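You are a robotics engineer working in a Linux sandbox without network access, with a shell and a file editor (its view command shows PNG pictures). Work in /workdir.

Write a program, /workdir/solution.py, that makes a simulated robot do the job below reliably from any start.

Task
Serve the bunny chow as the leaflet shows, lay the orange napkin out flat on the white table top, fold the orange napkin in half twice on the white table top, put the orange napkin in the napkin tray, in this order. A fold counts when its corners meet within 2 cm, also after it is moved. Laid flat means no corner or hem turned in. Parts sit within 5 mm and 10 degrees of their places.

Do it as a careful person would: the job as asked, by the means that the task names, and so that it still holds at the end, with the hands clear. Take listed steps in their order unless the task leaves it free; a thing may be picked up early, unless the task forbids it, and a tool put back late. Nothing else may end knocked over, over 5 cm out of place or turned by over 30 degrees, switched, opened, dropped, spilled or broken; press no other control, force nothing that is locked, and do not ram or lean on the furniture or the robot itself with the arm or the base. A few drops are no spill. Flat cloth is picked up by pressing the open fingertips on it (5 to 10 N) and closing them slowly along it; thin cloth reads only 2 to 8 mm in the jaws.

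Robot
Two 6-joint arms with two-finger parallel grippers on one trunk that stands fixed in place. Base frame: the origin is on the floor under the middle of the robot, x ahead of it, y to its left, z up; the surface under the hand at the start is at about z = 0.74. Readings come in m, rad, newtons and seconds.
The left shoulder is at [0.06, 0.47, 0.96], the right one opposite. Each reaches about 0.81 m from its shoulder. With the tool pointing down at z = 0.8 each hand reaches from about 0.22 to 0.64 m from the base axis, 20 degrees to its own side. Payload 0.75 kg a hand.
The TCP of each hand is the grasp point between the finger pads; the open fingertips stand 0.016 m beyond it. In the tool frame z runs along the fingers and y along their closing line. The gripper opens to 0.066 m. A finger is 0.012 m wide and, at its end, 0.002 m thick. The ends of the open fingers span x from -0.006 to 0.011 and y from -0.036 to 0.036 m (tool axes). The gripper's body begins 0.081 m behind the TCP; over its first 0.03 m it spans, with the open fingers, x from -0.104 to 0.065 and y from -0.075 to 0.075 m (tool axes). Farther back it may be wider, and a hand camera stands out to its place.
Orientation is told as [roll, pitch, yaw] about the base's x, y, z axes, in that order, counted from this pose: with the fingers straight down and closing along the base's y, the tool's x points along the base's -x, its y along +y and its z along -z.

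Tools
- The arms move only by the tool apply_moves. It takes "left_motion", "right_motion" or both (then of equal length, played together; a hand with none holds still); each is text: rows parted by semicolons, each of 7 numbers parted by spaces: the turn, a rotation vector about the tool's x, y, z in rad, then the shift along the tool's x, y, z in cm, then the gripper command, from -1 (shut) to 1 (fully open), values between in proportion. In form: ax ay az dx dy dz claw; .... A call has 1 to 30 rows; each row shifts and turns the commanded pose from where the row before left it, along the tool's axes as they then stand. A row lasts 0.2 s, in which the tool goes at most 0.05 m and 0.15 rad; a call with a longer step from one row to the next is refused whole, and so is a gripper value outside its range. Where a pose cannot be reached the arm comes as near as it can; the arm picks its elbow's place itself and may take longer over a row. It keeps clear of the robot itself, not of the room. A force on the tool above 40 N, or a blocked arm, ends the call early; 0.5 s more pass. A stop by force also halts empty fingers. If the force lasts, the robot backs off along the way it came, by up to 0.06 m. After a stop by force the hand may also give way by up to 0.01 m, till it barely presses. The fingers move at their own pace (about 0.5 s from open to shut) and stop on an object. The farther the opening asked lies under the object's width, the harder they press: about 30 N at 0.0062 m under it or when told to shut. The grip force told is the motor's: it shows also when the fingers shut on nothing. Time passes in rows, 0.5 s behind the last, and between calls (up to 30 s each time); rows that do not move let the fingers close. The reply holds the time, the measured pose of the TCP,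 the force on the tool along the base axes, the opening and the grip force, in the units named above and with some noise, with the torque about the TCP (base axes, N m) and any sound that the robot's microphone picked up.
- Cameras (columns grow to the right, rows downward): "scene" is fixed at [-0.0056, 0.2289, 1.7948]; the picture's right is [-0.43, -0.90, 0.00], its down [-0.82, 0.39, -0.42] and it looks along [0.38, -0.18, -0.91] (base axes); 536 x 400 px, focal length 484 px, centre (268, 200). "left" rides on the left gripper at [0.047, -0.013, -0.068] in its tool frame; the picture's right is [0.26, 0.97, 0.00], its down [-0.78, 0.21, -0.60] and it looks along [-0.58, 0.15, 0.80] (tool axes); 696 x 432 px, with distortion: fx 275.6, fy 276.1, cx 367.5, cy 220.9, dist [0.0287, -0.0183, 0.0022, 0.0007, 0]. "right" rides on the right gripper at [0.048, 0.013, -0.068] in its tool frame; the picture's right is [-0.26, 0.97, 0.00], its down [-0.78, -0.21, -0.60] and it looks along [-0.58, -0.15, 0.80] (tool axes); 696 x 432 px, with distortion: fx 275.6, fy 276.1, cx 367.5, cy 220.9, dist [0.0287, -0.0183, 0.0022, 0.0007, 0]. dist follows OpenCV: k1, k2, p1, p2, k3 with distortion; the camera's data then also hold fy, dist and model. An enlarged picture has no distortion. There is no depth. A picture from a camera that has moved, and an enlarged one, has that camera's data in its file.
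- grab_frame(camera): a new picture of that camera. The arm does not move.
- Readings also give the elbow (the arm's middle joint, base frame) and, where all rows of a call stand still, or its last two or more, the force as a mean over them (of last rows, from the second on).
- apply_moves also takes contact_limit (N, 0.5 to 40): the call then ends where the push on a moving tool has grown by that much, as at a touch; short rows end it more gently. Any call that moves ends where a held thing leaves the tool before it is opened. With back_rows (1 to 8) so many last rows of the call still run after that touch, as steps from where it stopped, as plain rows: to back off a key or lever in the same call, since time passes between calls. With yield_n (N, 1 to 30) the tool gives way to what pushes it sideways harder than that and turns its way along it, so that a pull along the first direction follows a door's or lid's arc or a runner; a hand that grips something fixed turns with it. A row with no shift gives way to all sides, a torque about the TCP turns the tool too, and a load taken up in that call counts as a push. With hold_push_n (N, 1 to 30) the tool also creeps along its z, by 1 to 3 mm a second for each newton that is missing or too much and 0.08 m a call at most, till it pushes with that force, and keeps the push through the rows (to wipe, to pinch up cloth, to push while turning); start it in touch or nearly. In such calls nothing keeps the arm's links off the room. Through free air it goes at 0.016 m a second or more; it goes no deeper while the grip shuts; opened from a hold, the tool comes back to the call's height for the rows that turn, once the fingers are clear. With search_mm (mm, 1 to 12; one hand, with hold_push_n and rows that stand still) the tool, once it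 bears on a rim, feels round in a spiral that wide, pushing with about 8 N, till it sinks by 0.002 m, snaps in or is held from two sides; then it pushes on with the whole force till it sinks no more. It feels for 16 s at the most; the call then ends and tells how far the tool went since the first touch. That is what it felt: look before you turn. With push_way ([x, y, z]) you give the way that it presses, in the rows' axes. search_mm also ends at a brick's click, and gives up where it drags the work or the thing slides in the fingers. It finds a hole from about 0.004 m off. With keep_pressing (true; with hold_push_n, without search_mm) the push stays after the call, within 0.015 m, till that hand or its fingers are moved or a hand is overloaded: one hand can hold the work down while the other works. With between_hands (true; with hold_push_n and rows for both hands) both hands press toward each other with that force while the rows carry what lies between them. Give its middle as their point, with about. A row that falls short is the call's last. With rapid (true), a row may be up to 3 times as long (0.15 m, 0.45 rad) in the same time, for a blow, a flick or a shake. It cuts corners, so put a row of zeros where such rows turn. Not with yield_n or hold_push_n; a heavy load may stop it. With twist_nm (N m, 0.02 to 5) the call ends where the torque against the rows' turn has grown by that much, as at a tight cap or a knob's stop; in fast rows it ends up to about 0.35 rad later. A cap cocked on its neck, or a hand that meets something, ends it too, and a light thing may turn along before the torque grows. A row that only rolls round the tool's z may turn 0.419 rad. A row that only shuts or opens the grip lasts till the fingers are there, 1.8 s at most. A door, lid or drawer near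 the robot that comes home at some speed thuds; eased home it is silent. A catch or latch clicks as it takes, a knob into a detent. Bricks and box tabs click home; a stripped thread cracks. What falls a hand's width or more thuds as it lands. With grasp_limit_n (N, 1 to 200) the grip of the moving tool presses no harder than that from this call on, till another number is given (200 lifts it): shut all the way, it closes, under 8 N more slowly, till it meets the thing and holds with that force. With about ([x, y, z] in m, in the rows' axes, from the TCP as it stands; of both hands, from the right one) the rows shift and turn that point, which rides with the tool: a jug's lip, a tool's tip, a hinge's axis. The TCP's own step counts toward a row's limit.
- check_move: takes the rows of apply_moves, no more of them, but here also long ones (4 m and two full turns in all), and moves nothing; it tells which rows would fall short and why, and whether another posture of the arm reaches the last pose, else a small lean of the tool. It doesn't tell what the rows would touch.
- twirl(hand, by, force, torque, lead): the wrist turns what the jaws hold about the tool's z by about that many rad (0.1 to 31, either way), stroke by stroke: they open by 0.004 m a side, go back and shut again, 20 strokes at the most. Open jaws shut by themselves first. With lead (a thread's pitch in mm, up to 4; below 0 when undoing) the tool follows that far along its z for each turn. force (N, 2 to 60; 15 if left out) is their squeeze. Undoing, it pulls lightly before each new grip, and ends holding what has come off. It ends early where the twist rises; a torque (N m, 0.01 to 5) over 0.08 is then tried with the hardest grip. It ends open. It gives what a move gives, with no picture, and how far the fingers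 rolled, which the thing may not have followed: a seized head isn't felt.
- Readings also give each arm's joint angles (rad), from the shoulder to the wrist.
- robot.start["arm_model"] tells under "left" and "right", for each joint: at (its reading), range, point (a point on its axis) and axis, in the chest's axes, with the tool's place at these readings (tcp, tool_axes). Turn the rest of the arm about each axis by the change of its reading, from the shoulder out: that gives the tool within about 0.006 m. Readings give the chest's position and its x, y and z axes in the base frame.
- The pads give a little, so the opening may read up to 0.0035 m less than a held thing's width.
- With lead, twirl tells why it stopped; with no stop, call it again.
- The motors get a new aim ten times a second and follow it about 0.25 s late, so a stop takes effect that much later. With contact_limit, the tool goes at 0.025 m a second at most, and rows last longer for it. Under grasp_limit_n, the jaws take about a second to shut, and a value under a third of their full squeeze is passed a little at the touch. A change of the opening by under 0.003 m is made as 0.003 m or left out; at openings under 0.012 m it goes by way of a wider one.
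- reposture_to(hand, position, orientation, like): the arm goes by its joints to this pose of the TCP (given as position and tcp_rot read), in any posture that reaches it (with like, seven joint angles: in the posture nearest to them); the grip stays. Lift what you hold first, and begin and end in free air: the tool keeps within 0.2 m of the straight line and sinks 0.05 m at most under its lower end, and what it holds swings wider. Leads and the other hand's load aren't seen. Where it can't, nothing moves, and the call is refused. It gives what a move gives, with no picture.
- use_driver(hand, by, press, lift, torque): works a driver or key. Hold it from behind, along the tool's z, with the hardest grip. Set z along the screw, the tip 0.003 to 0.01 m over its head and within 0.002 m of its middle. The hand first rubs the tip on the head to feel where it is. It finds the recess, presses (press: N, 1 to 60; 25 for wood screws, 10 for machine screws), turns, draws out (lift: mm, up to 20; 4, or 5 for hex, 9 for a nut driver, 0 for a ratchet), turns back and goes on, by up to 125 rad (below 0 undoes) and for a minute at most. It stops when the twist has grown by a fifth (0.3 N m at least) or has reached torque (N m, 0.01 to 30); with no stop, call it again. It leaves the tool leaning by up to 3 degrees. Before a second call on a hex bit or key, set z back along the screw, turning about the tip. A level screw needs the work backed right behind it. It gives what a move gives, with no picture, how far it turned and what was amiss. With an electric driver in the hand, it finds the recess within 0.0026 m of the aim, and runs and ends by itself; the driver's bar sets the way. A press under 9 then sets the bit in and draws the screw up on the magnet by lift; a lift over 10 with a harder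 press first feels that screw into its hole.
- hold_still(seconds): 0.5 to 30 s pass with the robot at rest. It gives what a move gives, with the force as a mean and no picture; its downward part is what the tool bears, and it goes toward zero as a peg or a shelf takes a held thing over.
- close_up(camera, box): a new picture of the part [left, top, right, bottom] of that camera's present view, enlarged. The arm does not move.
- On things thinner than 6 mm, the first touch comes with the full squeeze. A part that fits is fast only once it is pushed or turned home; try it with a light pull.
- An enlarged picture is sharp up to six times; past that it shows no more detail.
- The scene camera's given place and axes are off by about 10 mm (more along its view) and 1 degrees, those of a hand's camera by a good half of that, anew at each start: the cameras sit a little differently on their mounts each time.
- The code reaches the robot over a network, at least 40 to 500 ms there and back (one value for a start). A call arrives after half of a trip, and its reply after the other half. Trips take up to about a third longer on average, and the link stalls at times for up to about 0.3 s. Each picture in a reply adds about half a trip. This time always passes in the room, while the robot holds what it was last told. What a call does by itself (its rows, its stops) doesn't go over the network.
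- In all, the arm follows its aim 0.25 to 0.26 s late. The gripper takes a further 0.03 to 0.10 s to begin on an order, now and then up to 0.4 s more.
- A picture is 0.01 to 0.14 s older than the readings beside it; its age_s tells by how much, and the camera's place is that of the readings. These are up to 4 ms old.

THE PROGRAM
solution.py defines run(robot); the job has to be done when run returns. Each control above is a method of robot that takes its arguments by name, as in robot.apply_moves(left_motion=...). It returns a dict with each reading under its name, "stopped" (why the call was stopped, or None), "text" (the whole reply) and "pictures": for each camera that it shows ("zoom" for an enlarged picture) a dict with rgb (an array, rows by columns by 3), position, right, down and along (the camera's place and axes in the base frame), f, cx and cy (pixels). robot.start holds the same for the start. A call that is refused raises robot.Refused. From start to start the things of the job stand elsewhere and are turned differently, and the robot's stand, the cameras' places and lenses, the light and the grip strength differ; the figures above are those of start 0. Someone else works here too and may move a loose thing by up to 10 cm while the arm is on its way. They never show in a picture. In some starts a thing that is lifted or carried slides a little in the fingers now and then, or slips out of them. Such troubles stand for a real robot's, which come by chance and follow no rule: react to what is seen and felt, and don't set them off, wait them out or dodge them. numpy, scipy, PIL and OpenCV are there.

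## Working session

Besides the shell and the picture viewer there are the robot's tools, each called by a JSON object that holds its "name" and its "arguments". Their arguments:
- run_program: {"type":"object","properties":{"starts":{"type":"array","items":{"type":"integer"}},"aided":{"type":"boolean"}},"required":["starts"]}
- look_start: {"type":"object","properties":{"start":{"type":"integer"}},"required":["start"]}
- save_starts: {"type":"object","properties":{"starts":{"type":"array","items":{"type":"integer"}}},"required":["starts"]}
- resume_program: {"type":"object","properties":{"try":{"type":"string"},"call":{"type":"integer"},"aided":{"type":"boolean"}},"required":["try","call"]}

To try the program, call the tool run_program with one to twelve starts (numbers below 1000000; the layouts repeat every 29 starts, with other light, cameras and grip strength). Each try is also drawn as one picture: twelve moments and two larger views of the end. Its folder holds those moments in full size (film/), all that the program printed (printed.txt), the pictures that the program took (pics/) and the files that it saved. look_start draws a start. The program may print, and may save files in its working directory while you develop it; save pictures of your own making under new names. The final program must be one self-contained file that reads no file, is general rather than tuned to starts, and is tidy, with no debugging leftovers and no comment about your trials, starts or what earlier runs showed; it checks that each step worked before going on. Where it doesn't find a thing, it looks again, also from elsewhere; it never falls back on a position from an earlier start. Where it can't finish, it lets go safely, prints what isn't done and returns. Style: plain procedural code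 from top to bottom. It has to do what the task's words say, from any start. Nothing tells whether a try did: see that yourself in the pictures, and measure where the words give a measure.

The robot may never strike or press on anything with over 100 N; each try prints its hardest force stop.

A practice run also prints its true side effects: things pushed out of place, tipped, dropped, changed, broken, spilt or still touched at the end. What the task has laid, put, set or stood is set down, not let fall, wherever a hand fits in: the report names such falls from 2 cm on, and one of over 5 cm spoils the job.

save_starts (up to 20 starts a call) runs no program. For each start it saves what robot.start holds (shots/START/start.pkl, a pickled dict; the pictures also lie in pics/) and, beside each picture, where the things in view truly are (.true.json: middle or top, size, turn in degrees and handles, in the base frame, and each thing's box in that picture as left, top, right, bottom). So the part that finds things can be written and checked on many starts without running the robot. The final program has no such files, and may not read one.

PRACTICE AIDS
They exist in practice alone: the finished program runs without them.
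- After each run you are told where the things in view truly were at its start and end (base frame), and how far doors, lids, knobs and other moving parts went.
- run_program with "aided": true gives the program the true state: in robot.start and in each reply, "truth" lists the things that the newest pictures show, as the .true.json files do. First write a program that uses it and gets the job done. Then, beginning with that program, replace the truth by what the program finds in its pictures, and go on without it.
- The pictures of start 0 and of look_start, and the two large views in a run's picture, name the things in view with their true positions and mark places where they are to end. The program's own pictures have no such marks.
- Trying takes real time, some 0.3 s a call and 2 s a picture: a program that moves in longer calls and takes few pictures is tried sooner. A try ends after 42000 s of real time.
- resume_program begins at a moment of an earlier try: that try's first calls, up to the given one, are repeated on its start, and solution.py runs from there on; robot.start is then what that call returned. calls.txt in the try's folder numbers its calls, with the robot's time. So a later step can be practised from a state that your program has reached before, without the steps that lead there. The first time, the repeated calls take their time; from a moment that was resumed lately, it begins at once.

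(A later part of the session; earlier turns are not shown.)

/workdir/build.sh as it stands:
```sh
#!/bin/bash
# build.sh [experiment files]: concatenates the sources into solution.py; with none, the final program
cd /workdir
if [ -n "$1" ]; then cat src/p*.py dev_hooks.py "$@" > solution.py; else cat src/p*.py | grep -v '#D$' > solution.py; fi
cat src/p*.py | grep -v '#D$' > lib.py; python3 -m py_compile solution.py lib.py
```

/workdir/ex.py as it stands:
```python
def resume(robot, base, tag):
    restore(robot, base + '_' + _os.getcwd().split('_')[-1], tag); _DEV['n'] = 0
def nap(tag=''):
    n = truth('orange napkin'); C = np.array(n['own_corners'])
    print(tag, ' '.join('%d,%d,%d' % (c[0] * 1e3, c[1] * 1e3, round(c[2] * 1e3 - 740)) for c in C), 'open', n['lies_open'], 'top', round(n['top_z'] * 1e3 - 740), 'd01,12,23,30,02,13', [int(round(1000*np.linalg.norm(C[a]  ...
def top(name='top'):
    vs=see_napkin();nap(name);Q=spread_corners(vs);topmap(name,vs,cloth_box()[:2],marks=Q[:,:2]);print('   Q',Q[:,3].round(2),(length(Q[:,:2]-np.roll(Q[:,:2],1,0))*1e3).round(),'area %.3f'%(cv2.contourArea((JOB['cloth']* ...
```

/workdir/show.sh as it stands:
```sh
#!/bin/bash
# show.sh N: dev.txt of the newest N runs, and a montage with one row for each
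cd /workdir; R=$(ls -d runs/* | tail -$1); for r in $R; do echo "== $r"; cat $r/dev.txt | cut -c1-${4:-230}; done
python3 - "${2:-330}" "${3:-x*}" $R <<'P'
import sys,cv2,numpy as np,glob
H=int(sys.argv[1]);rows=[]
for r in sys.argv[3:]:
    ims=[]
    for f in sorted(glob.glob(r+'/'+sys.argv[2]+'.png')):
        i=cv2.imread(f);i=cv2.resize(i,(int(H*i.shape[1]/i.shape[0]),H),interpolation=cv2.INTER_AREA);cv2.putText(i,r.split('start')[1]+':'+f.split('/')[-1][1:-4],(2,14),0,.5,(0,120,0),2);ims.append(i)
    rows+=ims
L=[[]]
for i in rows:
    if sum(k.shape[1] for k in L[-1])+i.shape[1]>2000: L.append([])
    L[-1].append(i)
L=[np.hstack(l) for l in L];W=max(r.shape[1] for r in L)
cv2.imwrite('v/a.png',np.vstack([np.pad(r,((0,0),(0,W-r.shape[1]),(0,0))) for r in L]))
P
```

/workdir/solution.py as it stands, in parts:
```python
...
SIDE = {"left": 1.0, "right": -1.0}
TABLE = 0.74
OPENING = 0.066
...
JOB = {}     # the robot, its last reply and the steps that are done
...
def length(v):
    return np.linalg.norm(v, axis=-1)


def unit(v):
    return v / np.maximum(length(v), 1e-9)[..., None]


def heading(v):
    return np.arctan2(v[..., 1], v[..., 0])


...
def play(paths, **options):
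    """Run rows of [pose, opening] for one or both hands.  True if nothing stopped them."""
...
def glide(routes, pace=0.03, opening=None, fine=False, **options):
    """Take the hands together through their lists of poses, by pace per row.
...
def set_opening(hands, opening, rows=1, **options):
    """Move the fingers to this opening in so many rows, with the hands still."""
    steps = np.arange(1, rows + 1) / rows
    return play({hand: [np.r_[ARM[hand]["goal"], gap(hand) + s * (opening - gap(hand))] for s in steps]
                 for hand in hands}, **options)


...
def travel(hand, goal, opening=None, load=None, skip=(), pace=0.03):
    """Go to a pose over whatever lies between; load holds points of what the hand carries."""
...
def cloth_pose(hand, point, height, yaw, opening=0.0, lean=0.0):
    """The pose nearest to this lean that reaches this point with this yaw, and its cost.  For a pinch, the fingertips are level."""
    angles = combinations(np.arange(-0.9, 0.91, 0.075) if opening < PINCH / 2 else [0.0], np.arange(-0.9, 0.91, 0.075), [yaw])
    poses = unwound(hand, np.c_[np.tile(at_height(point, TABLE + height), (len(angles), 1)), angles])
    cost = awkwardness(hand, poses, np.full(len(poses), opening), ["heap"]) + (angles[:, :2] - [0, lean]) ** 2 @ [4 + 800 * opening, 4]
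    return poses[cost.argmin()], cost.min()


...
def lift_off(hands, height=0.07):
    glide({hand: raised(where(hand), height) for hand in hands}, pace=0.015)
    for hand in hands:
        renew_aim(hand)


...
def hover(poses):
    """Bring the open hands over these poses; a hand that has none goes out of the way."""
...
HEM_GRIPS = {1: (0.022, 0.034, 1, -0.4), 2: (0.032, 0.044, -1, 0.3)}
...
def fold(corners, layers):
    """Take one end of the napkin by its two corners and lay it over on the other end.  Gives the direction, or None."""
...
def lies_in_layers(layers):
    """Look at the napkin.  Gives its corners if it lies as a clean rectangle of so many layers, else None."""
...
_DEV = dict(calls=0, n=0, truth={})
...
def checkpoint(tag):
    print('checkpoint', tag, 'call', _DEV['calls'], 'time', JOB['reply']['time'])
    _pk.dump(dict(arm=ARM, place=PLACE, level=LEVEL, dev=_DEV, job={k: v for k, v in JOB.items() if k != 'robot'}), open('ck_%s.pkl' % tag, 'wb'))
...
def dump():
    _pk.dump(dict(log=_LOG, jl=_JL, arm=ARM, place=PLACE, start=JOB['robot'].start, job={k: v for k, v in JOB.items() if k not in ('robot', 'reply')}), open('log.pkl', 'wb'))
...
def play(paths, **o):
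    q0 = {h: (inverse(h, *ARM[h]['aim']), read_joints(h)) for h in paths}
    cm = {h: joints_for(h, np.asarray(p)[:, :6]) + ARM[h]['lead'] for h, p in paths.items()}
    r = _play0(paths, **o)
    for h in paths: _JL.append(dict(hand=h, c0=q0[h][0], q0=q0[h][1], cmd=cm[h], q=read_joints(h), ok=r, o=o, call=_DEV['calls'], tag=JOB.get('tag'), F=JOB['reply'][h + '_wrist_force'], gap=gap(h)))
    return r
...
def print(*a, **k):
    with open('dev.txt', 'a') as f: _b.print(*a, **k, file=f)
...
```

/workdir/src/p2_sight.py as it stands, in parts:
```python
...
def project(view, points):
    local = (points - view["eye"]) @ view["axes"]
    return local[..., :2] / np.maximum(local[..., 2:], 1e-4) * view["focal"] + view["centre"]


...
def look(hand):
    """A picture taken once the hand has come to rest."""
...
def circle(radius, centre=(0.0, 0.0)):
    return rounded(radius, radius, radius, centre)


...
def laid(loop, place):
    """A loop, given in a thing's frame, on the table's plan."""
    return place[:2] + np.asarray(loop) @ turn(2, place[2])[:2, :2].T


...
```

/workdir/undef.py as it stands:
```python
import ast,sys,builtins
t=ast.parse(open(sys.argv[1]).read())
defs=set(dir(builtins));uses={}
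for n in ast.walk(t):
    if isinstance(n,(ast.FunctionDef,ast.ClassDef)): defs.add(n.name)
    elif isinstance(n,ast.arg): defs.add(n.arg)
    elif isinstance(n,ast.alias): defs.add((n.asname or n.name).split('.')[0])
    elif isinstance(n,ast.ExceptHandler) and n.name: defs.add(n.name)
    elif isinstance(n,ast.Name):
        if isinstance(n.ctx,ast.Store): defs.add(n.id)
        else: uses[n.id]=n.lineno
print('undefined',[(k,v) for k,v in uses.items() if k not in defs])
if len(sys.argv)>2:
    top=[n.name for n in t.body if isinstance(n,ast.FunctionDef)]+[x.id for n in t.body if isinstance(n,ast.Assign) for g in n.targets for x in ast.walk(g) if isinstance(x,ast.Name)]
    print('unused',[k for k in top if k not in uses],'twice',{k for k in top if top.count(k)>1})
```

```bash
cd /workdir && for r in 072_start8 075_start8 076_start8; do echo == $r; cat runs/$r/dev.txt | grep -v "stop:\|slide\|push" | cut -c1-200; done; python3 -c "import mujoco" ; which gcc g++ cc
```

```text
== 072_start8
   place [ 0.4467  0.0126 -0.0484] 0.29002758489495467 0.28933890163612663
   touch [(array([ 1.8, -1.5,  4.3]), 9.0), (array([3.7, 3.5, 4.9]), 7.9)] gap [0.0022, 0.004]
   pinched 327,173,1 313,-121,1 571,-132,1 560,161,1 open 0.86 top 24 d01,12,23,30,02,13 [294, 258, 293, 233, 391, 375]
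   80 341,170,1 326,-119,1 537,-125,1 526,166,3 open 0.66 top 76 d01,12,23,30,02,13 [289, 211, 291, 185, 354, 348]
   155 372,171,16 343,-117,7 347,-119,11 380,167,22 open 0.09 top 158 d01,12,23,30,02,13 [290, 6, 288, 11, 291, 287]
   95 369,171,1 354,-117,3 364,-119,3 392,170,1 open 0.25 top 103 d01,12,23,30,02,13 [288, 10, 290, 23, 290, 290]
   22 380,170,1 368,-122,1 377,-124,1 399,170,1 open 0.46 top 29 d01,12,23,30,02,13 [292, 9, 295, 19, 294, 294]
   dropped 382,171,1 369,-120,1 378,-121,1 402,172,1 open 0.5 top 24 d01,12,23,30,02,13 [291, 9, 294, 20, 292, 294]
L2 share 0.489 [0.46 0.8  0.99 0.56] [-1.  3. -6.  2.] 382,171,1 369,-120,1 378,-121,1 402,172,1 open 0.5 top 24 d01,12,23,30,02,13 [291, 9, 294, 20, 292, 294]
checkpoint f1 call 422 time 686.8
turned 274,-66,1 562,-84,2 564,-75,2 273,-48,1 open 0.5 top 16 d01,12,23,30,02,13 [289, 9, 292, 18, 290, 291]
   Q [0.82 0.68 0.91 0.84] [141. 305. 150. 290.] area 0.477
checkpoint turned call 450 time 743.5
   place [ 0.4258 -0.0047 -0.0706] 0.1501199520383618 0.29774149861918836
   touch [(array([ 0.2, -0.9,  4.6]), 9.3), (array([1.8, 3. , 4.8]), 8.6)] gap [0.004, 0.0022]
   pinched 294,-66,1 552,-75,1 559,-60,2 282,-36,1 open 0.45 top 20 d01,12,23,30,02,13 [258, 17, 278, 32, 265, 273]
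   80 306,-75,1 522,-80,1 539,-53,3 288,-35,1 open 0.44 top 70 d01,12,23,30,02,13 [216, 32, 252, 44, 234, 238]
   155 335,-69,7 347,-64,4 432,54,5 367,56,1 open 0.15 top 151 d01,12,23,30,02,13 [13, 145, 65, 129, 157, 122]
   95 349,-65,1 392,-21,1 433,54,4 367,56,1 open 0.22 top 100 d01,12,23,30,02,13 [62, 86, 66, 122, 146, 81]
   22 353,-75,1 429,-15,1 453,53,1 357,63,1 open 0.29 top 45 d01,12,23,30,02,13 [97, 72, 97, 138, 162, 106]
   dropped 354,-75,1 430,-15,1 453,54,1 356,66,1 open 0.32 top 44 d01,12,23,30,02,13 [97, 73, 98, 141, 163, 110]
L4 share 0.299 [0.33 0.   0.9  0.89] [-1. -1. 17. 25.] 354,-75,1 430,-15,1 453,54,1 356,66,1 open 0.32 top 44 d01,12,23,30,02,13 [97, 73, 98, 141, 163, 110]
checkpoint f2 call 478 time 804.7
== 075_start8
VARIANT 0.062 (0.022, 0.026) 9.0 0 0.35
   touch [(array([ 1.6, -2.7,  4.4]), 9.2), (array([1.5, 1. , 4.9]), 8.8)] gap [0.0034, 0.0034]
   pinched 546,-63,3 319,-78,9 314,-79,1 552,-59,1 open 0.4 top 33 d01,12,23,30,02,13 [228, 9, 239, 7, 233, 234]
   70 514,-61,4 321,-75,10 317,-77,1 526,-52,2 open 0.36 top 74 d01,12,23,30,02,13 [194, 10, 210, 15, 198, 206]
   span 0.10082887838670596 0.10717029275087918 0.10121257241126486
   155 362,-69,22 327,-74,22 351,-74,19 354,-56,5 open 0.07 top 166 d01,12,23,30,02,13 [35, 24, 23, 23, 12, 37]
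   22 382,-66,1 369,-71,14 368,-73,1 356,-54,1 open 0.22 top 41 d01,12,23,30,02,13 [19, 13, 22, 29, 16, 25]
   dropped 385,-64,1 377,-71,12 374,-72,1 359,-52,1 open 0.26 top 25 d01,12,23,30,02,13 [15, 11, 25, 29, 14, 28]
L4 share 0.247 [0.49 0.   0.49 0.49] [-5. -5. -3. -2.] 385,-64,1 377,-71,12 374,-72,1 359,-52,1 open 0.26 top 25 d01,12,23,30,02,13 [15, 11, 25, 29, 14, 28]
checkpoint f2 call 489 time 809.6
== 076_start8
VARIANT 0.044 (0.022, 0.026) 17.0 0 0.35
   touch [(array([ 4. , -5.4,  4.2]), 16.1), (array([3.2, 2.9, 4.6]), 17.6)] gap [0.0037, 0.0043]
   pinched 547,-69,3 322,-86,10 319,-89,1 551,-67,1 open 0.41 top 22 d01,12,23,30,02,13 [226, 10, 233, 5, 229, 230]
   70 523,-79,4 319,-88,12 315,-91,1 542,-69,3 open 0.4 top 65 d01,12,23,30,02,13 [204, 12, 228, 21, 208, 224]which: no gcc in (/usr/local/sbin:/usr/local/bin:/usr/sbin:/usr/bin:/sbin:/bin)
which: no g++ in (/usr/local/sbin:/usr/local/bin:/usr/sbin:/usr/bin:/sbin:/bin)
which: no cc in (/usr/local/sbin:/usr/local/bin:/usr/sbin:/usr/bin:/sbin:/bin)
```

```bash
cd /workdir && sed -n 85,112p src/p2_sight.py && cat > e29.py <<'E'
def RUN(): return int(_os.getcwd().split('/')[-1][:3])
def side(tag,target,hand='right',r=0.07):
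    v=look(hand);u=project(v,np.array([target]))[0];s=r*276/length(v['eye']-target)
    p=JOB['robot'].close_up(camera=hand,box=[int(max(0,u[0]-s*1.3)),int(max(0,u[1]-s)),int(min(696,u[0]+s*1.3)),int(min(432,u[1]+s))])['pictures']['zoom']
    _DEV['n']+=1;cv2.imwrite('x%02d_%s.png'%(_DEV['n'],tag),p['rgb'][...,::-1])
def midv(Q,opening,force,ys,lean=0.35):
    fw=unit((Q[[0,3]]-Q[[1,2]])[:,:2].sum(0));place=np.r_[Q[:,:2].mean(0),heading(fw)]
    H=list(ys);one=len(H)==1
    print('VARIANT mid',opening,force,ys)
    def PP(a,h,o=0.0): return {k:cloth_pose(k,laid([a,ys[k]],place),h,place[2]+SIDE[k]*np.pi/2*(-1 if one else 1),o,-0.2 if one else lean)[0] for k in H}
    def G(r): glide({k:[p[k] for p in r] for k in H},0.015)
    P=PP(0,0,opening);hover(P)
    if one: travel('right',np.r_[laid([0,-.24],place),.79,0,-.55,place[2]+np.pi/2],OPENING)
    tg=lambda z:np.r_[laid([0,-.075],place),TABLE+z]
    pinch(P,opening,force);nap('   pinched')
    if one: side('pinched',tg(.01))
    G([PP(0,0.07)]);nap('   70')
    if one: side('70',tg(.04))
    G([PP(0,0.15)])
    if one: side('150',tg(.08),r=.09)
    G([PP(-0.08,0.165)]);nap('   165')
    G([PP(a,h) for a,h in((-0.06,0.13),(-0.02,0.095),(0.03,0.05),(0.065,0.022))])
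    rows=[{h:np.r_[p,o] for h,p in PP(a,0.022).items()} for a,o in zip(np.linspace(.068,.09,4),(0,.044,.044,.044))]
    play({h:[r[h] for r in rows] for h in H});set_opening(H,.044);lift_off(H)
    if one: side('laid',tg(.0),r=.09)
    JOB['cloth']=place[:2]+circle(.1);lies_in_layers(4);checkpoint('f2')
_pinch=pinch
def classical(Q,inside,opening,force):
    global pinch
    print('VARIANT classical',inside,opening,force)
    HEM_GRIPS[2]=(inside,opening,-1,0.3)
    pinch=lambda p,o,f:_pinch(p,o,force)
    fold(Q,2);lies_in_layers(4);checkpoint('f2')
E
cat > e30.py <<'E'
def run(robot):
    resume(robot,'068','turned');Q=JOB['Q'];two={'left':.052,'right':-.048}
    try:
        {78:lambda:classical(Q,.024,.036,8.),79:lambda:classical(Q,.032,.044,16.),80:lambda:classical(Q,.046,.058,12.),
         81:lambda:midv(Q,.062,18.,two),82:lambda:midv(Q,.048,18.,two),83:lambda:midv(Q,.062,14.,{'left':0.}),84:lambda:midv(Q,.062,14.,{'left':.03}),85:lambda:midv(Q,.048,14.,{'left':0.})}[RUN()]()
    finally: dump()
E
./build.sh ex.py e29.py e30.py && python3 undef.py solution.py; head -3 runs/075_start8/calls.txt; ls runs/075_start8
```

```text
                           tone=cv2.transform(level, mix), hue=cv2.transform(np.log(level + 0.045), mix),
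                           joints=inverse(hand, picture["position"] - axes @ offset, axes)))


def look(hand):
    """A picture taken once the hand has come to rest."""
    tcp, axes = read_tool(hand, JOB["reply"])
    last = tcp + axes @ ARM[hand]["mount"][0]
    for _ in range(4):
        picture = JOB["robot"].grab_frame(camera=hand)["pictures"][hand]
        moved, last = length(last - picture["position"]), np.array(picture["position"])
        if moved < 0.0007:
            break
    return make_view(hand, picture)


def look_closer(view, points):
    """An enlarged picture of the part of a view that shows these points."""
    pixels, size = project(view, points), np.array(view["rgb"].shape[1::-1])
    half = np.clip(np.max((np.ptp(pixels, axis=0) + 30) / size), 0.25, 1.0) * size / 2
    middle = np.clip((pixels.min(0) + pixels.max(0)) / 2, half, size - half)
    box = np.r_[middle - half, middle + half].round().astype(int).tolist()
    return make_view(view["hand"], JOB["robot"].close_up(camera=view["hand"], box=box)["pictures"]["zoom"])


def shown(view, points):
    """The share of these points that lie in the free part of the picture."""
    return float(sample(view["free"].astype(np.float32), project(view, points)[None], 0.0).mean())
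undefined []
1 0.8 s reposture_to
2 1.7 s reposture_to
3 3.7 s apply_moves
calls.txt
ck_f2.pkl
dev.txt
film
film.png
log.pkl
pics
printed.txt
solution.py
x01_70.png
x02_hang.png
x03_L4.png
```

{"name": "resume_program", "arguments": {"try": "068_start8", "call": 457, "aided": true}}

```text
start 8: the program ran to its end; ended at 808 s after 43 calls; force stops 0; side effects: none; picture: runs/078_start8/film.png
truly, at the start (base frame, m): serving board middle [0.293, -0.067, 0.748], turned -87.0 degrees; curry-filled loaf middle [0.48, -0.174, 0.77], turned 85.0 degrees; bread plug middle [0.311, -0.301, 0.752], turned -95.0 degrees; sambal spoon middle [0.503, -0.043, 0.746], turned 108.0 degrees; carrot sambal dish middle [0.516, -0.353, 0.756], turned -104.0 degrees; chutney dish middle [0.562, -0.154, 0.756], turned 70.0 degrees; raita dish middle [0.31, -0.38, 0.756], turned 47.0 degrees; orange napkin middle [0.455, 0.181, 0.76], its own corners [[0.439, 0.205, 0.74], [0.402, 0.144, 0.758], [0.46, 0.046, 0.741], [0.534, 0.232, 0.742]], 27% lying open; white table top top [0.506, 0.04, 0.74], turned -90.0 degrees; tray top [0.357, 0.433, 0.745], turned -79.0 degrees; leaflet middle [0.707, -0.158, 0.873], turned -91.0 degrees; napkin tray middle [0.357, 0.433, 0.754], turned -79.0 degrees
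truly, at the end (base frame, m): serving board middle [0.326, -0.286, 0.748], turned -83.0 degrees; curry-filled loaf middle [0.319, -0.223, 0.779], turned -83.0 degrees; bread plug middle [0.32, -0.224, 0.812], turned 97.0 degrees; sambal spoon middle [0.274, -0.334, 0.755], turned -83.0 degrees; carrot sambal dish middle [0.377, -0.291, 0.765], turned -159.0 degrees; chutney dish middle [0.385, -0.354, 0.765], turned -2.0 degrees; raita dish middle [0.327, -0.33, 0.765], turned 113.0 degrees; orange napkin middle [0.479, -0.001, 0.745], its own corners [[0.549, -0.074, 0.741], [0.542, -0.09, 0.741], [0.424, 0.048, 0.752], [0.553, -0.072, 0.741]], 27% lying open; white table top top [0.506, 0.04, 0.74], turned -90.0 degrees; leaflet middle [0.707, -0.158, 0.873], turned -91.0 degrees
```

{"name": "resume_program", "arguments": {"try": "068_start8", "call": 457, "aided": true}}

```text
start 8: the program ran to its end; ended at 813 s after 47 calls; force stops 0; side effects: none; picture: runs/079_start8/film.png
truly, at the start (base frame, m): serving board middle [0.293, -0.067, 0.748], turned -87.0 degrees; curry-filled loaf middle [0.48, -0.174, 0.77], turned 85.0 degrees; bread plug middle [0.311, -0.301, 0.752], turned -95.0 degrees; sambal spoon middle [0.503, -0.043, 0.746], turned 108.0 degrees; carrot sambal dish middle [0.516, -0.353, 0.756], turned -104.0 degrees; chutney dish middle [0.562, -0.154, 0.756], turned 70.0 degrees; raita dish middle [0.31, -0.38, 0.756], turned 47.0 degrees; orange napkin middle [0.455, 0.181, 0.76], its own corners [[0.439, 0.205, 0.74], [0.402, 0.144, 0.758], [0.46, 0.046, 0.741], [0.534, 0.232, 0.742]], 27% lying open; white table top top [0.506, 0.04, 0.74], turned -90.0 degrees; tray top [0.357, 0.433, 0.745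], turned -79.0 degrees; leaflet middle [0.707, -0.158, 0.873], turned -91.0 degrees; napkin tray middle [0.357, 0.433, 0.754], turned -79.0 degrees
truly, at the end (base frame, m): serving board middle [0.326, -0.286, 0.748], turned -83.0 degrees; curry-filled loaf middle [0.319, -0.223, 0.779], turned -83.0 degrees; bread plug middle [0.32, -0.224, 0.812], turned 97.0 degrees; sambal spoon middle [0.274, -0.334, 0.755], turned -83.0 degrees; carrot sambal dish middle [0.377, -0.291, 0.765], turned -159.0 degrees; chutney dish middle [0.385, -0.354, 0.765], turned -2.0 degrees; raita dish middle [0.327, -0.33, 0.765], turned 113.0 degrees; orange napkin middle [0.48, 0.007, 0.743], its own corners [[0.552, -0.055, 0.742], [0.549, -0.06, 0.743], [0.54, -0.066, 0.75], [0.554, -0.055, 0.741]], 27% lying open; white table top top [0.506, 0.04, 0.74], turned -90.0 degrees; leaflet middle [0.707, -0.158, 0.873], turned -91.0 degrees
```

{"name": "resume_program", "arguments": {"try": "068_start8", "call": 457, "aided": true}}

```text
start 8: the program ran to its end; ended at 804 s after 43 calls; force stops 0; side effects: none; picture: runs/080_start8/film.png
truly, at the start (base frame, m): serving board middle [0.293, -0.067, 0.748], turned -87.0 degrees; curry-filled loaf middle [0.48, -0.174, 0.77], turned 85.0 degrees; bread plug middle [0.311, -0.301, 0.752], turned -95.0 degrees; sambal spoon middle [0.503, -0.043, 0.746], turned 108.0 degrees; carrot sambal dish middle [0.516, -0.353, 0.756], turned -104.0 degrees; chutney dish middle [0.562, -0.154, 0.756], turned 70.0 degrees; raita dish middle [0.31, -0.38, 0.756], turned 47.0 degrees; orange napkin middle [0.455, 0.181, 0.76], its own corners [[0.439, 0.205, 0.74], [0.402, 0.144, 0.758], [0.46, 0.046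, 0.741], [0.534, 0.232, 0.742]], 27% lying open; white table top top [0.506, 0.04, 0.74], turned -90.0 degrees; tray top [0.357, 0.433, 0.745], turned -79.0 degrees; leaflet middle [0.707, -0.158, 0.873], turned -91.0 degrees; napkin tray middle [0.357, 0.433, 0.754], turned -79.0 degrees
truly, at the end (base frame, m): serving board middle [0.326, -0.286, 0.748], turned -83.0 degrees; curry-filled loaf middle [0.319, -0.223, 0.779], turned -83.0 degrees; bread plug middle [0.32, -0.224, 0.812], turned 97.0 degrees; sambal spoon middle [0.274, -0.334, 0.755], turned -83.0 degrees; carrot sambal dish middle [0.377, -0.291, 0.765], turned -159.0 degrees; chutney dish middle [0.385, -0.354, 0.765], turned -2.0 degrees; raita dish middle [0.327, -0.33, 0.765], turned 113.0 degrees; orange napkin middle [0.484, -0.004, 0.744], its own corners [[0.546, -0.073, 0.743], [0.562, -0.064, 0.755], [0.556, -0.064, 0.764], [0.547, -0.073, 0.741]], 26% lying open; white table top top [0.506, 0.04, 0.74], turned -90.0 degrees; leaflet middle [0.707, -0.158, 0.873], turned -91.0 degrees
```

{"name": "resume_program", "arguments": {"try": "068_start8", "call": 457, "aided": true}}

```text
start 8: the program ran to its end; ended at 802 s after 30 calls; force stops 0; side effects: none; picture: runs/081_start8/film.png
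truly, at the start (base frame, m): serving board middle [0.293, -0.067, 0.748], turned -87.0 degrees; curry-filled loaf middle [0.48, -0.174, 0.77], turned 85.0 degrees; bread plug middle [0.311, -0.301, 0.752], turned -95.0 degrees; sambal spoon middle [0.503, -0.043, 0.746], turned 108.0 degrees; carrot sambal dish middle [0.516, -0.353, 0.756], turned -104.0 degrees; chutney dish middle [0.562, -0.154, 0.756], turned 70.0 degrees; raita dish middle [0.31, -0.38, 0.756], turned 47.0 degrees; orange napkin middle [0.455, 0.181, 0.76], its own corners [[0.439, 0.205, 0.74], [0.402, 0.144, 0.758], [0.46, 0.046, 0.741], [0.534, 0.232, 0.742]], 27% lying open; white table top top [0.506, 0.04, 0.74], turned -90.0 degrees; tray top [0.357, 0.433, 0.745], turned -79.0 degrees; leaflet middle [0.707, -0.158, 0.873], turned -91.0 degrees; napkin tray middle [0.357, 0.433, 0.754], turned -79.0 degrees
truly, at the end (base frame, m): serving board middle [0.326, -0.286, 0.748], turned -83.0 degrees; curry-filled loaf middle [0.319, -0.223, 0.779], turned -83.0 degrees; bread plug middle [0.32, -0.224, 0.812], turned 97.0 degrees; sambal spoon middle [0.274, -0.334, 0.755], turned -83.0 degrees; carrot sambal dish middle [0.377, -0.291, 0.765], turned -159.0 degrees; chutney dish middle [0.385, -0.354, 0.765], turned -2.0 degrees; raita dish middle [0.327, -0.33, 0.765], turned 113.0 degrees; orange napkin middle [0.437, 0.015, 0.748], its own corners [[0.412, -0.078, 0.743], [0.359, -0.057, 0.743], [0.384, -0.032, 0.745], [0.423, 0.008, 0.741]], 29% lying open; white table top top [0.506, 0.04, 0.74], turned -90.0 degrees; tray top [0.357, 0.433, 0.745], turned -79.0 degrees; leaflet middle [0.707, -0.158, 0.873], turned -91.0 degrees
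```

{"name": "resume_program", "arguments": {"try": "068_start8", "call": 457, "aided": true}}

```text
start 8: the program ran to its end; ended at 807 s after 32 calls; force stops 0; side effects: none; picture: runs/082_start8/film.png
truly, at the start (base frame, m): serving board middle [0.293, -0.067, 0.748], turned -87.0 degrees; curry-filled loaf middle [0.48, -0.174, 0.77], turned 85.0 degrees; bread plug middle [0.311, -0.301, 0.752], turned -95.0 degrees; sambal spoon middle [0.503, -0.043, 0.746], turned 108.0 degrees; carrot sambal dish middle [0.516, -0.353, 0.756], turned -104.0 degrees; chutney dish middle [0.562, -0.154, 0.756], turned 70.0 degrees; raita dish middle [0.31, -0.38, 0.756], turned 47.0 degrees; orange napkin middle [0.455, 0.181, 0.76], its own corners [[0.439, 0.205, 0.74], [0.402, 0.144, 0.758], [0.46, 0.046, 0.741], [0.534, 0.232, 0.742]], 27% lying open; white table top top [0.506, 0.04, 0.74], turned -90.0 degrees; tray top [0.357, 0.433, 0.745], turned -79.0 degrees; leaflet middle [0.707, -0.158, 0.873], turned -91.0 degrees; napkin tray middle [0.357, 0.433, 0.754], turned -79.0 degrees
truly, at the end (base frame, m): serving board middle [0.326, -0.286, 0.748], turned -83.0 degrees; curry-filled loaf middle [0.319, -0.223, 0.779], turned -83.0 degrees; bread plug middle [0.32, -0.224, 0.812], turned 97.0 degrees; sambal spoon middle [0.274, -0.334, 0.755], turned -83.0 degrees; carrot sambal dish middle [0.377, -0.291, 0.765], turned -159.0 degrees; chutney dish middle [0.385, -0.354, 0.765], turned -2.0 degrees; raita dish middle [0.327, -0.33, 0.765], turned 113.0 degrees; orange napkin middle [0.439, -0.006, 0.747], its own corners [[0.462, -0.065, 0.741], [0.38, -0.084, 0.745], [0.376, -0.087, 0.741], [0.379, -0.079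, 0.74]], 26% lying open; white table top top [0.506, 0.04, 0.74], turned -90.0 degrees; tray top [0.357, 0.433, 0.745], turned -79.0 degrees; leaflet middle [0.707, -0.158, 0.873], turned -91.0 degrees
```

{"name": "resume_program", "arguments": {"try": "068_start8", "call": 457, "aided": true}}

```text
start 8: the program ran to its end; ended at 802 s after 39 calls; force stops 0; side effects: none; picture: runs/083_start8/film.png
truly, at the start (base frame, m): serving board middle [0.293, -0.067, 0.748], turned -87.0 degrees; curry-filled loaf middle [0.48, -0.174, 0.77], turned 85.0 degrees; bread plug middle [0.311, -0.301, 0.752], turned -95.0 degrees; sambal spoon middle [0.503, -0.043, 0.746], turned 108.0 degrees; carrot sambal dish middle [0.516, -0.353, 0.756], turned -104.0 degrees; chutney dish middle [0.562, -0.154, 0.756], turned 70.0 degrees; raita dish middle [0.31, -0.38, 0.756], turned 47.0 degrees; orange napkin middle [0.455, 0.181, 0.76], its own corners [[0.439, 0.205, 0.74], [0.402, 0.144, 0.758], [0.46, 0.046, 0.741], [0.534, 0.232, 0.742]], 27% lying open; white table top top [0.506, 0.04, 0.74], turned -90.0 degrees; tray top [0.357, 0.433, 0.745], turned -79.0 degrees; leaflet middle [0.707, -0.158, 0.873], turned -91.0 degrees; napkin tray middle [0.357, 0.433, 0.754], turned -79.0 degrees
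truly, at the end (base frame, m): serving board middle [0.326, -0.286, 0.748], turned -83.0 degrees; curry-filled loaf middle [0.319, -0.223, 0.779], turned -83.0 degrees; bread plug middle [0.32, -0.224, 0.812], turned 97.0 degrees; sambal spoon middle [0.274, -0.334, 0.755], turned -83.0 degrees; carrot sambal dish middle [0.377, -0.291, 0.765], turned -159.0 degrees; chutney dish middle [0.385, -0.354, 0.765], turned -2.0 degrees; raita dish middle [0.327, -0.33, 0.765], turned 113.0 degrees; orange napkin middle [0.442, -0.006, 0.749], its own corners [[0.457, -0.003, 0.741], [0.398, -0.091, 0.746], [0.39, -0.089, 0.741], [0.393, -0.089, 0.741]], 24% lying open; white table top top [0.506, 0.04, 0.74], turned -90.0 degrees; tray top [0.357, 0.433, 0.745], turned -79.0 degrees; leaflet middle [0.707, -0.158, 0.873], turned -91.0 degrees
```

{"name": "resume_program", "arguments": {"try": "068_start8", "call": 457, "aided": true}}

```text
start 8: the program ran to its end; ended at 797 s after 36 calls; force stops 0; side effects: none; picture: runs/084_start8/film.png
truly, at the start (base frame, m): serving board middle [0.293, -0.067, 0.748], turned -87.0 degrees; curry-filled loaf middle [0.48, -0.174, 0.77], turned 85.0 degrees; bread plug middle [0.311, -0.301, 0.752], turned -95.0 degrees; sambal spoon middle [0.503, -0.043, 0.746], turned 108.0 degrees; carrot sambal dish middle [0.516, -0.353, 0.756], turned -104.0 degrees; chutney dish middle [0.562, -0.154, 0.756], turned 70.0 degrees; raita dish middle [0.31, -0.38, 0.756], turned 47.0 degrees; orange napkin middle [0.455, 0.181, 0.76], its own corners [[0.439, 0.205, 0.74], [0.402, 0.144, 0.758], [0.46, 0.046, 0.741], [0.534, 0.232, 0.742]], 27% lying open; white table top top [0.506, 0.04, 0.74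], turned -90.0 degrees; tray top [0.357, 0.433, 0.745], turned -79.0 degrees; leaflet middle [0.707, -0.158, 0.873], turned -91.0 degrees; napkin tray middle [0.357, 0.433, 0.754], turned -79.0 degrees
truly, at the end (base frame, m): serving board middle [0.326, -0.286, 0.748], turned -83.0 degrees; curry-filled loaf middle [0.319, -0.223, 0.779], turned -83.0 degrees; bread plug middle [0.32, -0.224, 0.812], turned 97.0 degrees; sambal spoon middle [0.274, -0.334, 0.755], turned -83.0 degrees; carrot sambal dish middle [0.377, -0.291, 0.765], turned -159.0 degrees; chutney dish middle [0.385, -0.354, 0.765], turned -2.0 degrees; raita dish middle [0.327, -0.33, 0.765], turned 113.0 degrees; orange napkin middle [0.423, 0.024, 0.748], its own corners [[0.411, -0.002, 0.742], [0.333, -0.01, 0.745], [0.324, -0.006, 0.741], [0.408, 0.004, 0.741]], 25% lying open; white table top top [0.506, 0.04, 0.74], turned -90.0 degrees; tray top [0.357, 0.433, 0.745], turned -79.0 degrees; leaflet middle [0.707, -0.158, 0.873], turned -91.0 degrees
```

{"name": "resume_program", "arguments": {"try": "068_start8", "call": 457, "aided": true}}

```text
start 8: the program ran to its end; ended at 802 s after 39 calls; force stops 0; side effects: none; picture: runs/085_start8/film.png
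truly, at the start (base frame, m): serving board middle [0.293, -0.067, 0.748], turned -87.0 degrees; curry-filled loaf middle [0.48, -0.174, 0.77], turned 85.0 degrees; bread plug middle [0.311, -0.301, 0.752], turned -95.0 degrees; sambal spoon middle [0.503, -0.043, 0.746], turned 108.0 degrees; carrot sambal dish middle [0.516, -0.353, 0.756], turned -104.0 degrees; chutney dish middle [0.562, -0.154, 0.756], turned 70.0 degrees; raita dish middle [0.31, -0.38, 0.756], turned 47.0 degrees; orange napkin middle [0.455, 0.181, 0.76], its own corners [[0.439, 0.205, 0.74], [0.402, 0.144, 0.758], [0.46, 0.046, 0.741], [0.534, 0.232, 0.742]], 27% lying open; white table top top [0.506, 0.04, 0.74], turned -90.0 degrees; tray top [0.357, 0.433, 0.745], turned -79.0 degrees; leaflet middle [0.707, -0.158, 0.873], turned -91.0 degrees; napkin tray middle [0.357, 0.433, 0.754], turned -79.0 degrees
truly, at the end (base frame, m): serving board middle [0.326, -0.286, 0.748], turned -83.0 degrees; curry-filled loaf middle [0.319, -0.223, 0.779], turned -83.0 degrees; bread plug middle [0.32, -0.224, 0.812], turned 97.0 degrees; sambal spoon middle [0.274, -0.334, 0.755], turned -83.0 degrees; carrot sambal dish middle [0.377, -0.291, 0.765], turned -159.0 degrees; chutney dish middle [0.385, -0.354, 0.765], turned -2.0 degrees; raita dish middle [0.327, -0.33, 0.765], turned 113.0 degrees; orange napkin middle [0.438, -0.007, 0.747], its own corners [[0.396, -0.094, 0.741], [0.376, -0.082, 0.753], [0.375, -0.083, 0.741], [0.388, -0.084, 0.741]], 26% lying open; white table top top [0.506, 0.04, 0.74], turned -90.0 degrees; tray top [0.357, 0.433, 0.745], turned -79.0 degrees; leaflet middle [0.707, -0.158, 0.873], turned -91.0 degrees
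```

```bash
cd /workdir && ./show.sh 8 300 'x*' 170 | grep -v "stop:\|corner\|behind\|land\|checkpoint\|late\|apex\|costs"
```

```text
== runs/078_start8
VARIANT classical 0.024 0.036 8.0
   touch [(array([-0.4, -0.6,  3.8]), 7.7), (array([-0. ,  0.4,  1.7]), 7.7)] gap [0.0047, 0.0015]
   pinched 551,-73,3 284,-77,11 282,-75,0 554,-71,1 open 0.48 top 18 d01,12,23,30,02,13 [267, 11, 272, 4, 269, 270]
   lifted 550,-73,3 351,-83,66 270,-27,3 554,-71,1 open 0.43 top 73 d01,12,23,30,02,13 [209, 117, 287, 5, 284, 213]
   down 550,-73,3 520,-80,26 415,50,12 554,-71,1 open 0.27 top 39 d01,12,23,30,02,13 [38, 168, 185, 5, 183, 43]
   dropped 550,-73,1 544,-86,1 415,48,12 554,-71,1 open 0.27 top 37 d01,12,23,30,02,13 [14, 186, 183, 4, 182, 18]
L4 share 0.248 [0.71 0.45 0.83 0.36] [-12.  -9.  -1.  17.] 549,-74,1 542,-90,1 424,48,12 553,-72,1 open 0.27 top 37 d01,12,23,30,02,13 [17, 182, 177, 4, 175, 21]
== runs/079_start8
VARIANT classical 0.032 0.044 16.0
   touch [(array([ 0.7, -0. ,  4. ]), 16.1), (array([-0.8, -2.6,  1.5]), 17.7)] gap [0.0025, 0.0065]
   pinched 555,-55,4 296,-67,23 291,-71,7 558,-54,1 open 0.47 top 23 d01,12,23,30,02,13 [260, 17, 268, 4, 265, 263]
   lifted 556,-54,4 348,-69,81 346,-71,65 558,-54,1 open 0.38 top 81 d01,12,23,30,02,13 [222, 16, 222, 4, 219, 225]
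   down 556,-54,3 516,-53,37 517,-53,24 558,-54,1 open 0.27 top 38 d01,12,23,30,02,13 [53, 13, 47, 3, 44, 55]
   dropped 556,-54,2 553,-57,5 540,-63,6 558,-54,1 open 0.27 top 30 d01,12,23,30,02,13 [5, 14, 21, 2, 19, 7]
L4 share 0.252 [0.64 0.62 0.85 0.  ] [-8. -5.  3.  4.] 552,-55,2 549,-60,3 540,-66,10 554,-55,1 open 0.27 top 15 d01,12,23,30,02,13 [6, 13, 20, 2, 18, 7]
== runs/080_start8
VARIANT classical 0.046 0.058 12.0
 gap [0.0031, 0.0028]
   pinched 545,-73,4 296,-72,12 296,-70,7 547,-73,1 open 0.46 top 26 d01,12,23,30,02,13 [249, 5, 251, 4, 249, 251]
   lifted 545,-73,4 347,-69,76 347,-67,72 547,-73,1 open 0.36 top 93 d01,12,23,30,02,13 [211, 4, 212, 4, 209, 214]
   down 547,-73,3 494,-67,34 494,-65,30 549,-73,1 open 0.24 top 52 d01,12,23,30,02,13 [62, 4, 63, 3, 60, 64]
   dropped 547,-74,3 558,-64,19 551,-60,31 549,-74,1 open 0.25 top 31 d01,12,23,30,02,13 [22, 14, 33, 3, 32, 22]
L4 share 0.249 [0.79 0.79 0.75 0.48] [-2. -1.  3.  6.] 546,-73,3 562,-64,15 556,-64,24 547,-73,1 open 0.26 top 24 d01,12,23,30,02,13 [22, 11, 26, 2, 25, 22]
== runs/081_start8
VARIANT mid 0.062 18.0 {'left': 0.052, 'right': -0.048}
 gap [0.0105, 0.0077]
   pinched 547,-69,3 317,-86,9 314,-89,1 549,-68,1 open 0.41 top 30 d01,12,23,30,02,13 [231, 9, 236, 3, 234, 233]
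   70 517,-59,3 326,-79,11 323,-82,1 518,-58,1 open 0.35 top 76 d01,12,23,30,02,13 [192, 11, 196, 2, 195, 193]
   165 369,-73,47 342,-73,30 389,-30,3 375,-9,5 open 0.1 top 174 d01,12,23,30,02,13 [32, 69, 25, 77, 65, 76]
L4 share 0.271 [0.8  0.66 0.85 0.59] [-5.  3. 11. 13.] 412,-78,3 359,-57,3 384,-32,5 423,8,1 open 0.29 top 28 d01,12,23,30,02,13 [57, 35, 56, 87, 54, 91]
== runs/082_start8
VARIANT mid 0.048 18.0 {'left': 0.052, 'right': -0.048}
   touch [(array([ 4. , -5.9,  4.1]), 17.4), (array([3.6, 3.8, 4.7]), 18.1)] gap [0.0034, 0.0047]
   pinched 542,-75,2 307,-77,9 303,-79,1 560,-60,3 open 0.43 top 22 d01,12,23,30,02,13 [235, 9, 258, 23, 239, 254]
   70 503,-88,3 303,-75,11 298,-77,1 527,-75,3 open 0.4 top 62 d01,12,23,30,02,13 [201, 11, 229, 27, 205, 224]
   165 358,-89,37 324,-76,20 351,-76,10 354,-78,13 open 0.08 top 163 d01,12,23,30,02,13 [40, 29, 5, 27, 31, 31]
L4 share 0.241 [0.7  0.88 0.95 0.81] [-6. -5. -3.  8.] 462,-65,1 380,-84,5 376,-87,1 379,-79,0 open 0.26 top 21 d01,12,23,30,02,13 [84, 6, 9, 84, 89, 7]
== runs/083_start8
VARIANT mid 0.062 14.0 {'left': 0.0}
   touch [(array([ 1.7, -2.7,  3.8]), 13.5)] gap [0.0037]
   pinched 538,-78,4 319,-80,11 310,-87,1 546,-77,1 open 0.39 top 45 d01,12,23,30,02,13 [219, 15, 236, 9, 228, 227]
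   70 509,-74,4 333,-79,8 324,-84,1 517,-74,1 open 0.38 top 74 d01,12,23,30,02,13 [176, 12, 193, 9, 185, 184]
   165 382,-27,24 335,-67,32 343,-55,16 364,-56,11 open 0.09 top 170 d01,12,23,30,02,13 [62, 22, 22, 37, 49, 37]
L4 share 0.221 [0.74 0.78 0.69 0.46] [-19. -11. -10.   7.] 457,-3,1 398,-91,6 390,-89,1 393,-89,1 open 0.24 top 29 d01,12,23,30,02,13 [106, 10, 3, 107, 109, 7]
== runs/084_start8
VARIANT mid 0.062 14.0 {'left': 0.03}
   touch [(array([ 1.3, -2.3,  3.5]), 14.4)] gap [0.0084]
   pinched 565,-42,3 291,-54,11 286,-56,1 568,-41,1 open 0.44 top 22 d01,12,23,30,02,13 [274, 11, 282, 4, 279, 277]
   70 552,-7,3 292,-35,11 285,-38,1 557,-7,1 open 0.4 top 59 d01,12,23,30,02,13 [262, 13, 274, 5, 269, 267]
   165 375,-3,2 313,6,1 313,4,1 383,-7,1 open 0.12 top 163 d01,12,23,30,02,13 [63, 2, 71, 9, 62, 71]
L4 share 0.240 [0.58 0.6  0.85 0.59] [-8. -6.  3.  3.] 411,-2,2 333,-10,5 324,-6,1 408,4,1 open 0.25 top 22 d01,12,23,30,02,13 [78, 11, 85, 7, 87, 76]
== runs/085_start8
VARIANT mid 0.048 14.0 {'left': 0.0}
   touch [(array([ 1.7, -3.3,  3.8]), 14.5)] gap [0.0031]
   pinched 553,-71,4 310,-85,9 306,-88,1 555,-71,1 open 0.43 top 42 d01,12,23,30,02,13 [243, 9, 250, 4, 248, 246]
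   70 523,-75,5 319,-84,11 316,-88,1 525,-75,1 open 0.4 top 70 d01,12,23,30,02,13 [204, 11, 209, 4, 207, 206]
   165 334,-80,25 305,-36,13 318,-60,12 328,-60,17 open 0.09 top 158 d01,12,23,30,02,13 [54, 27, 11, 22, 29, 33]
L4 share 0.244 [0.   0.75 0.   0.67] [-10.  -8.  -4.  -2.] 396,-94,1 376,-82,13 375,-83,1 388,-84,1 open 0.26 top 31 d01,12,23,30,02,13 [26, 12, 13, 13, 24, 17]
```

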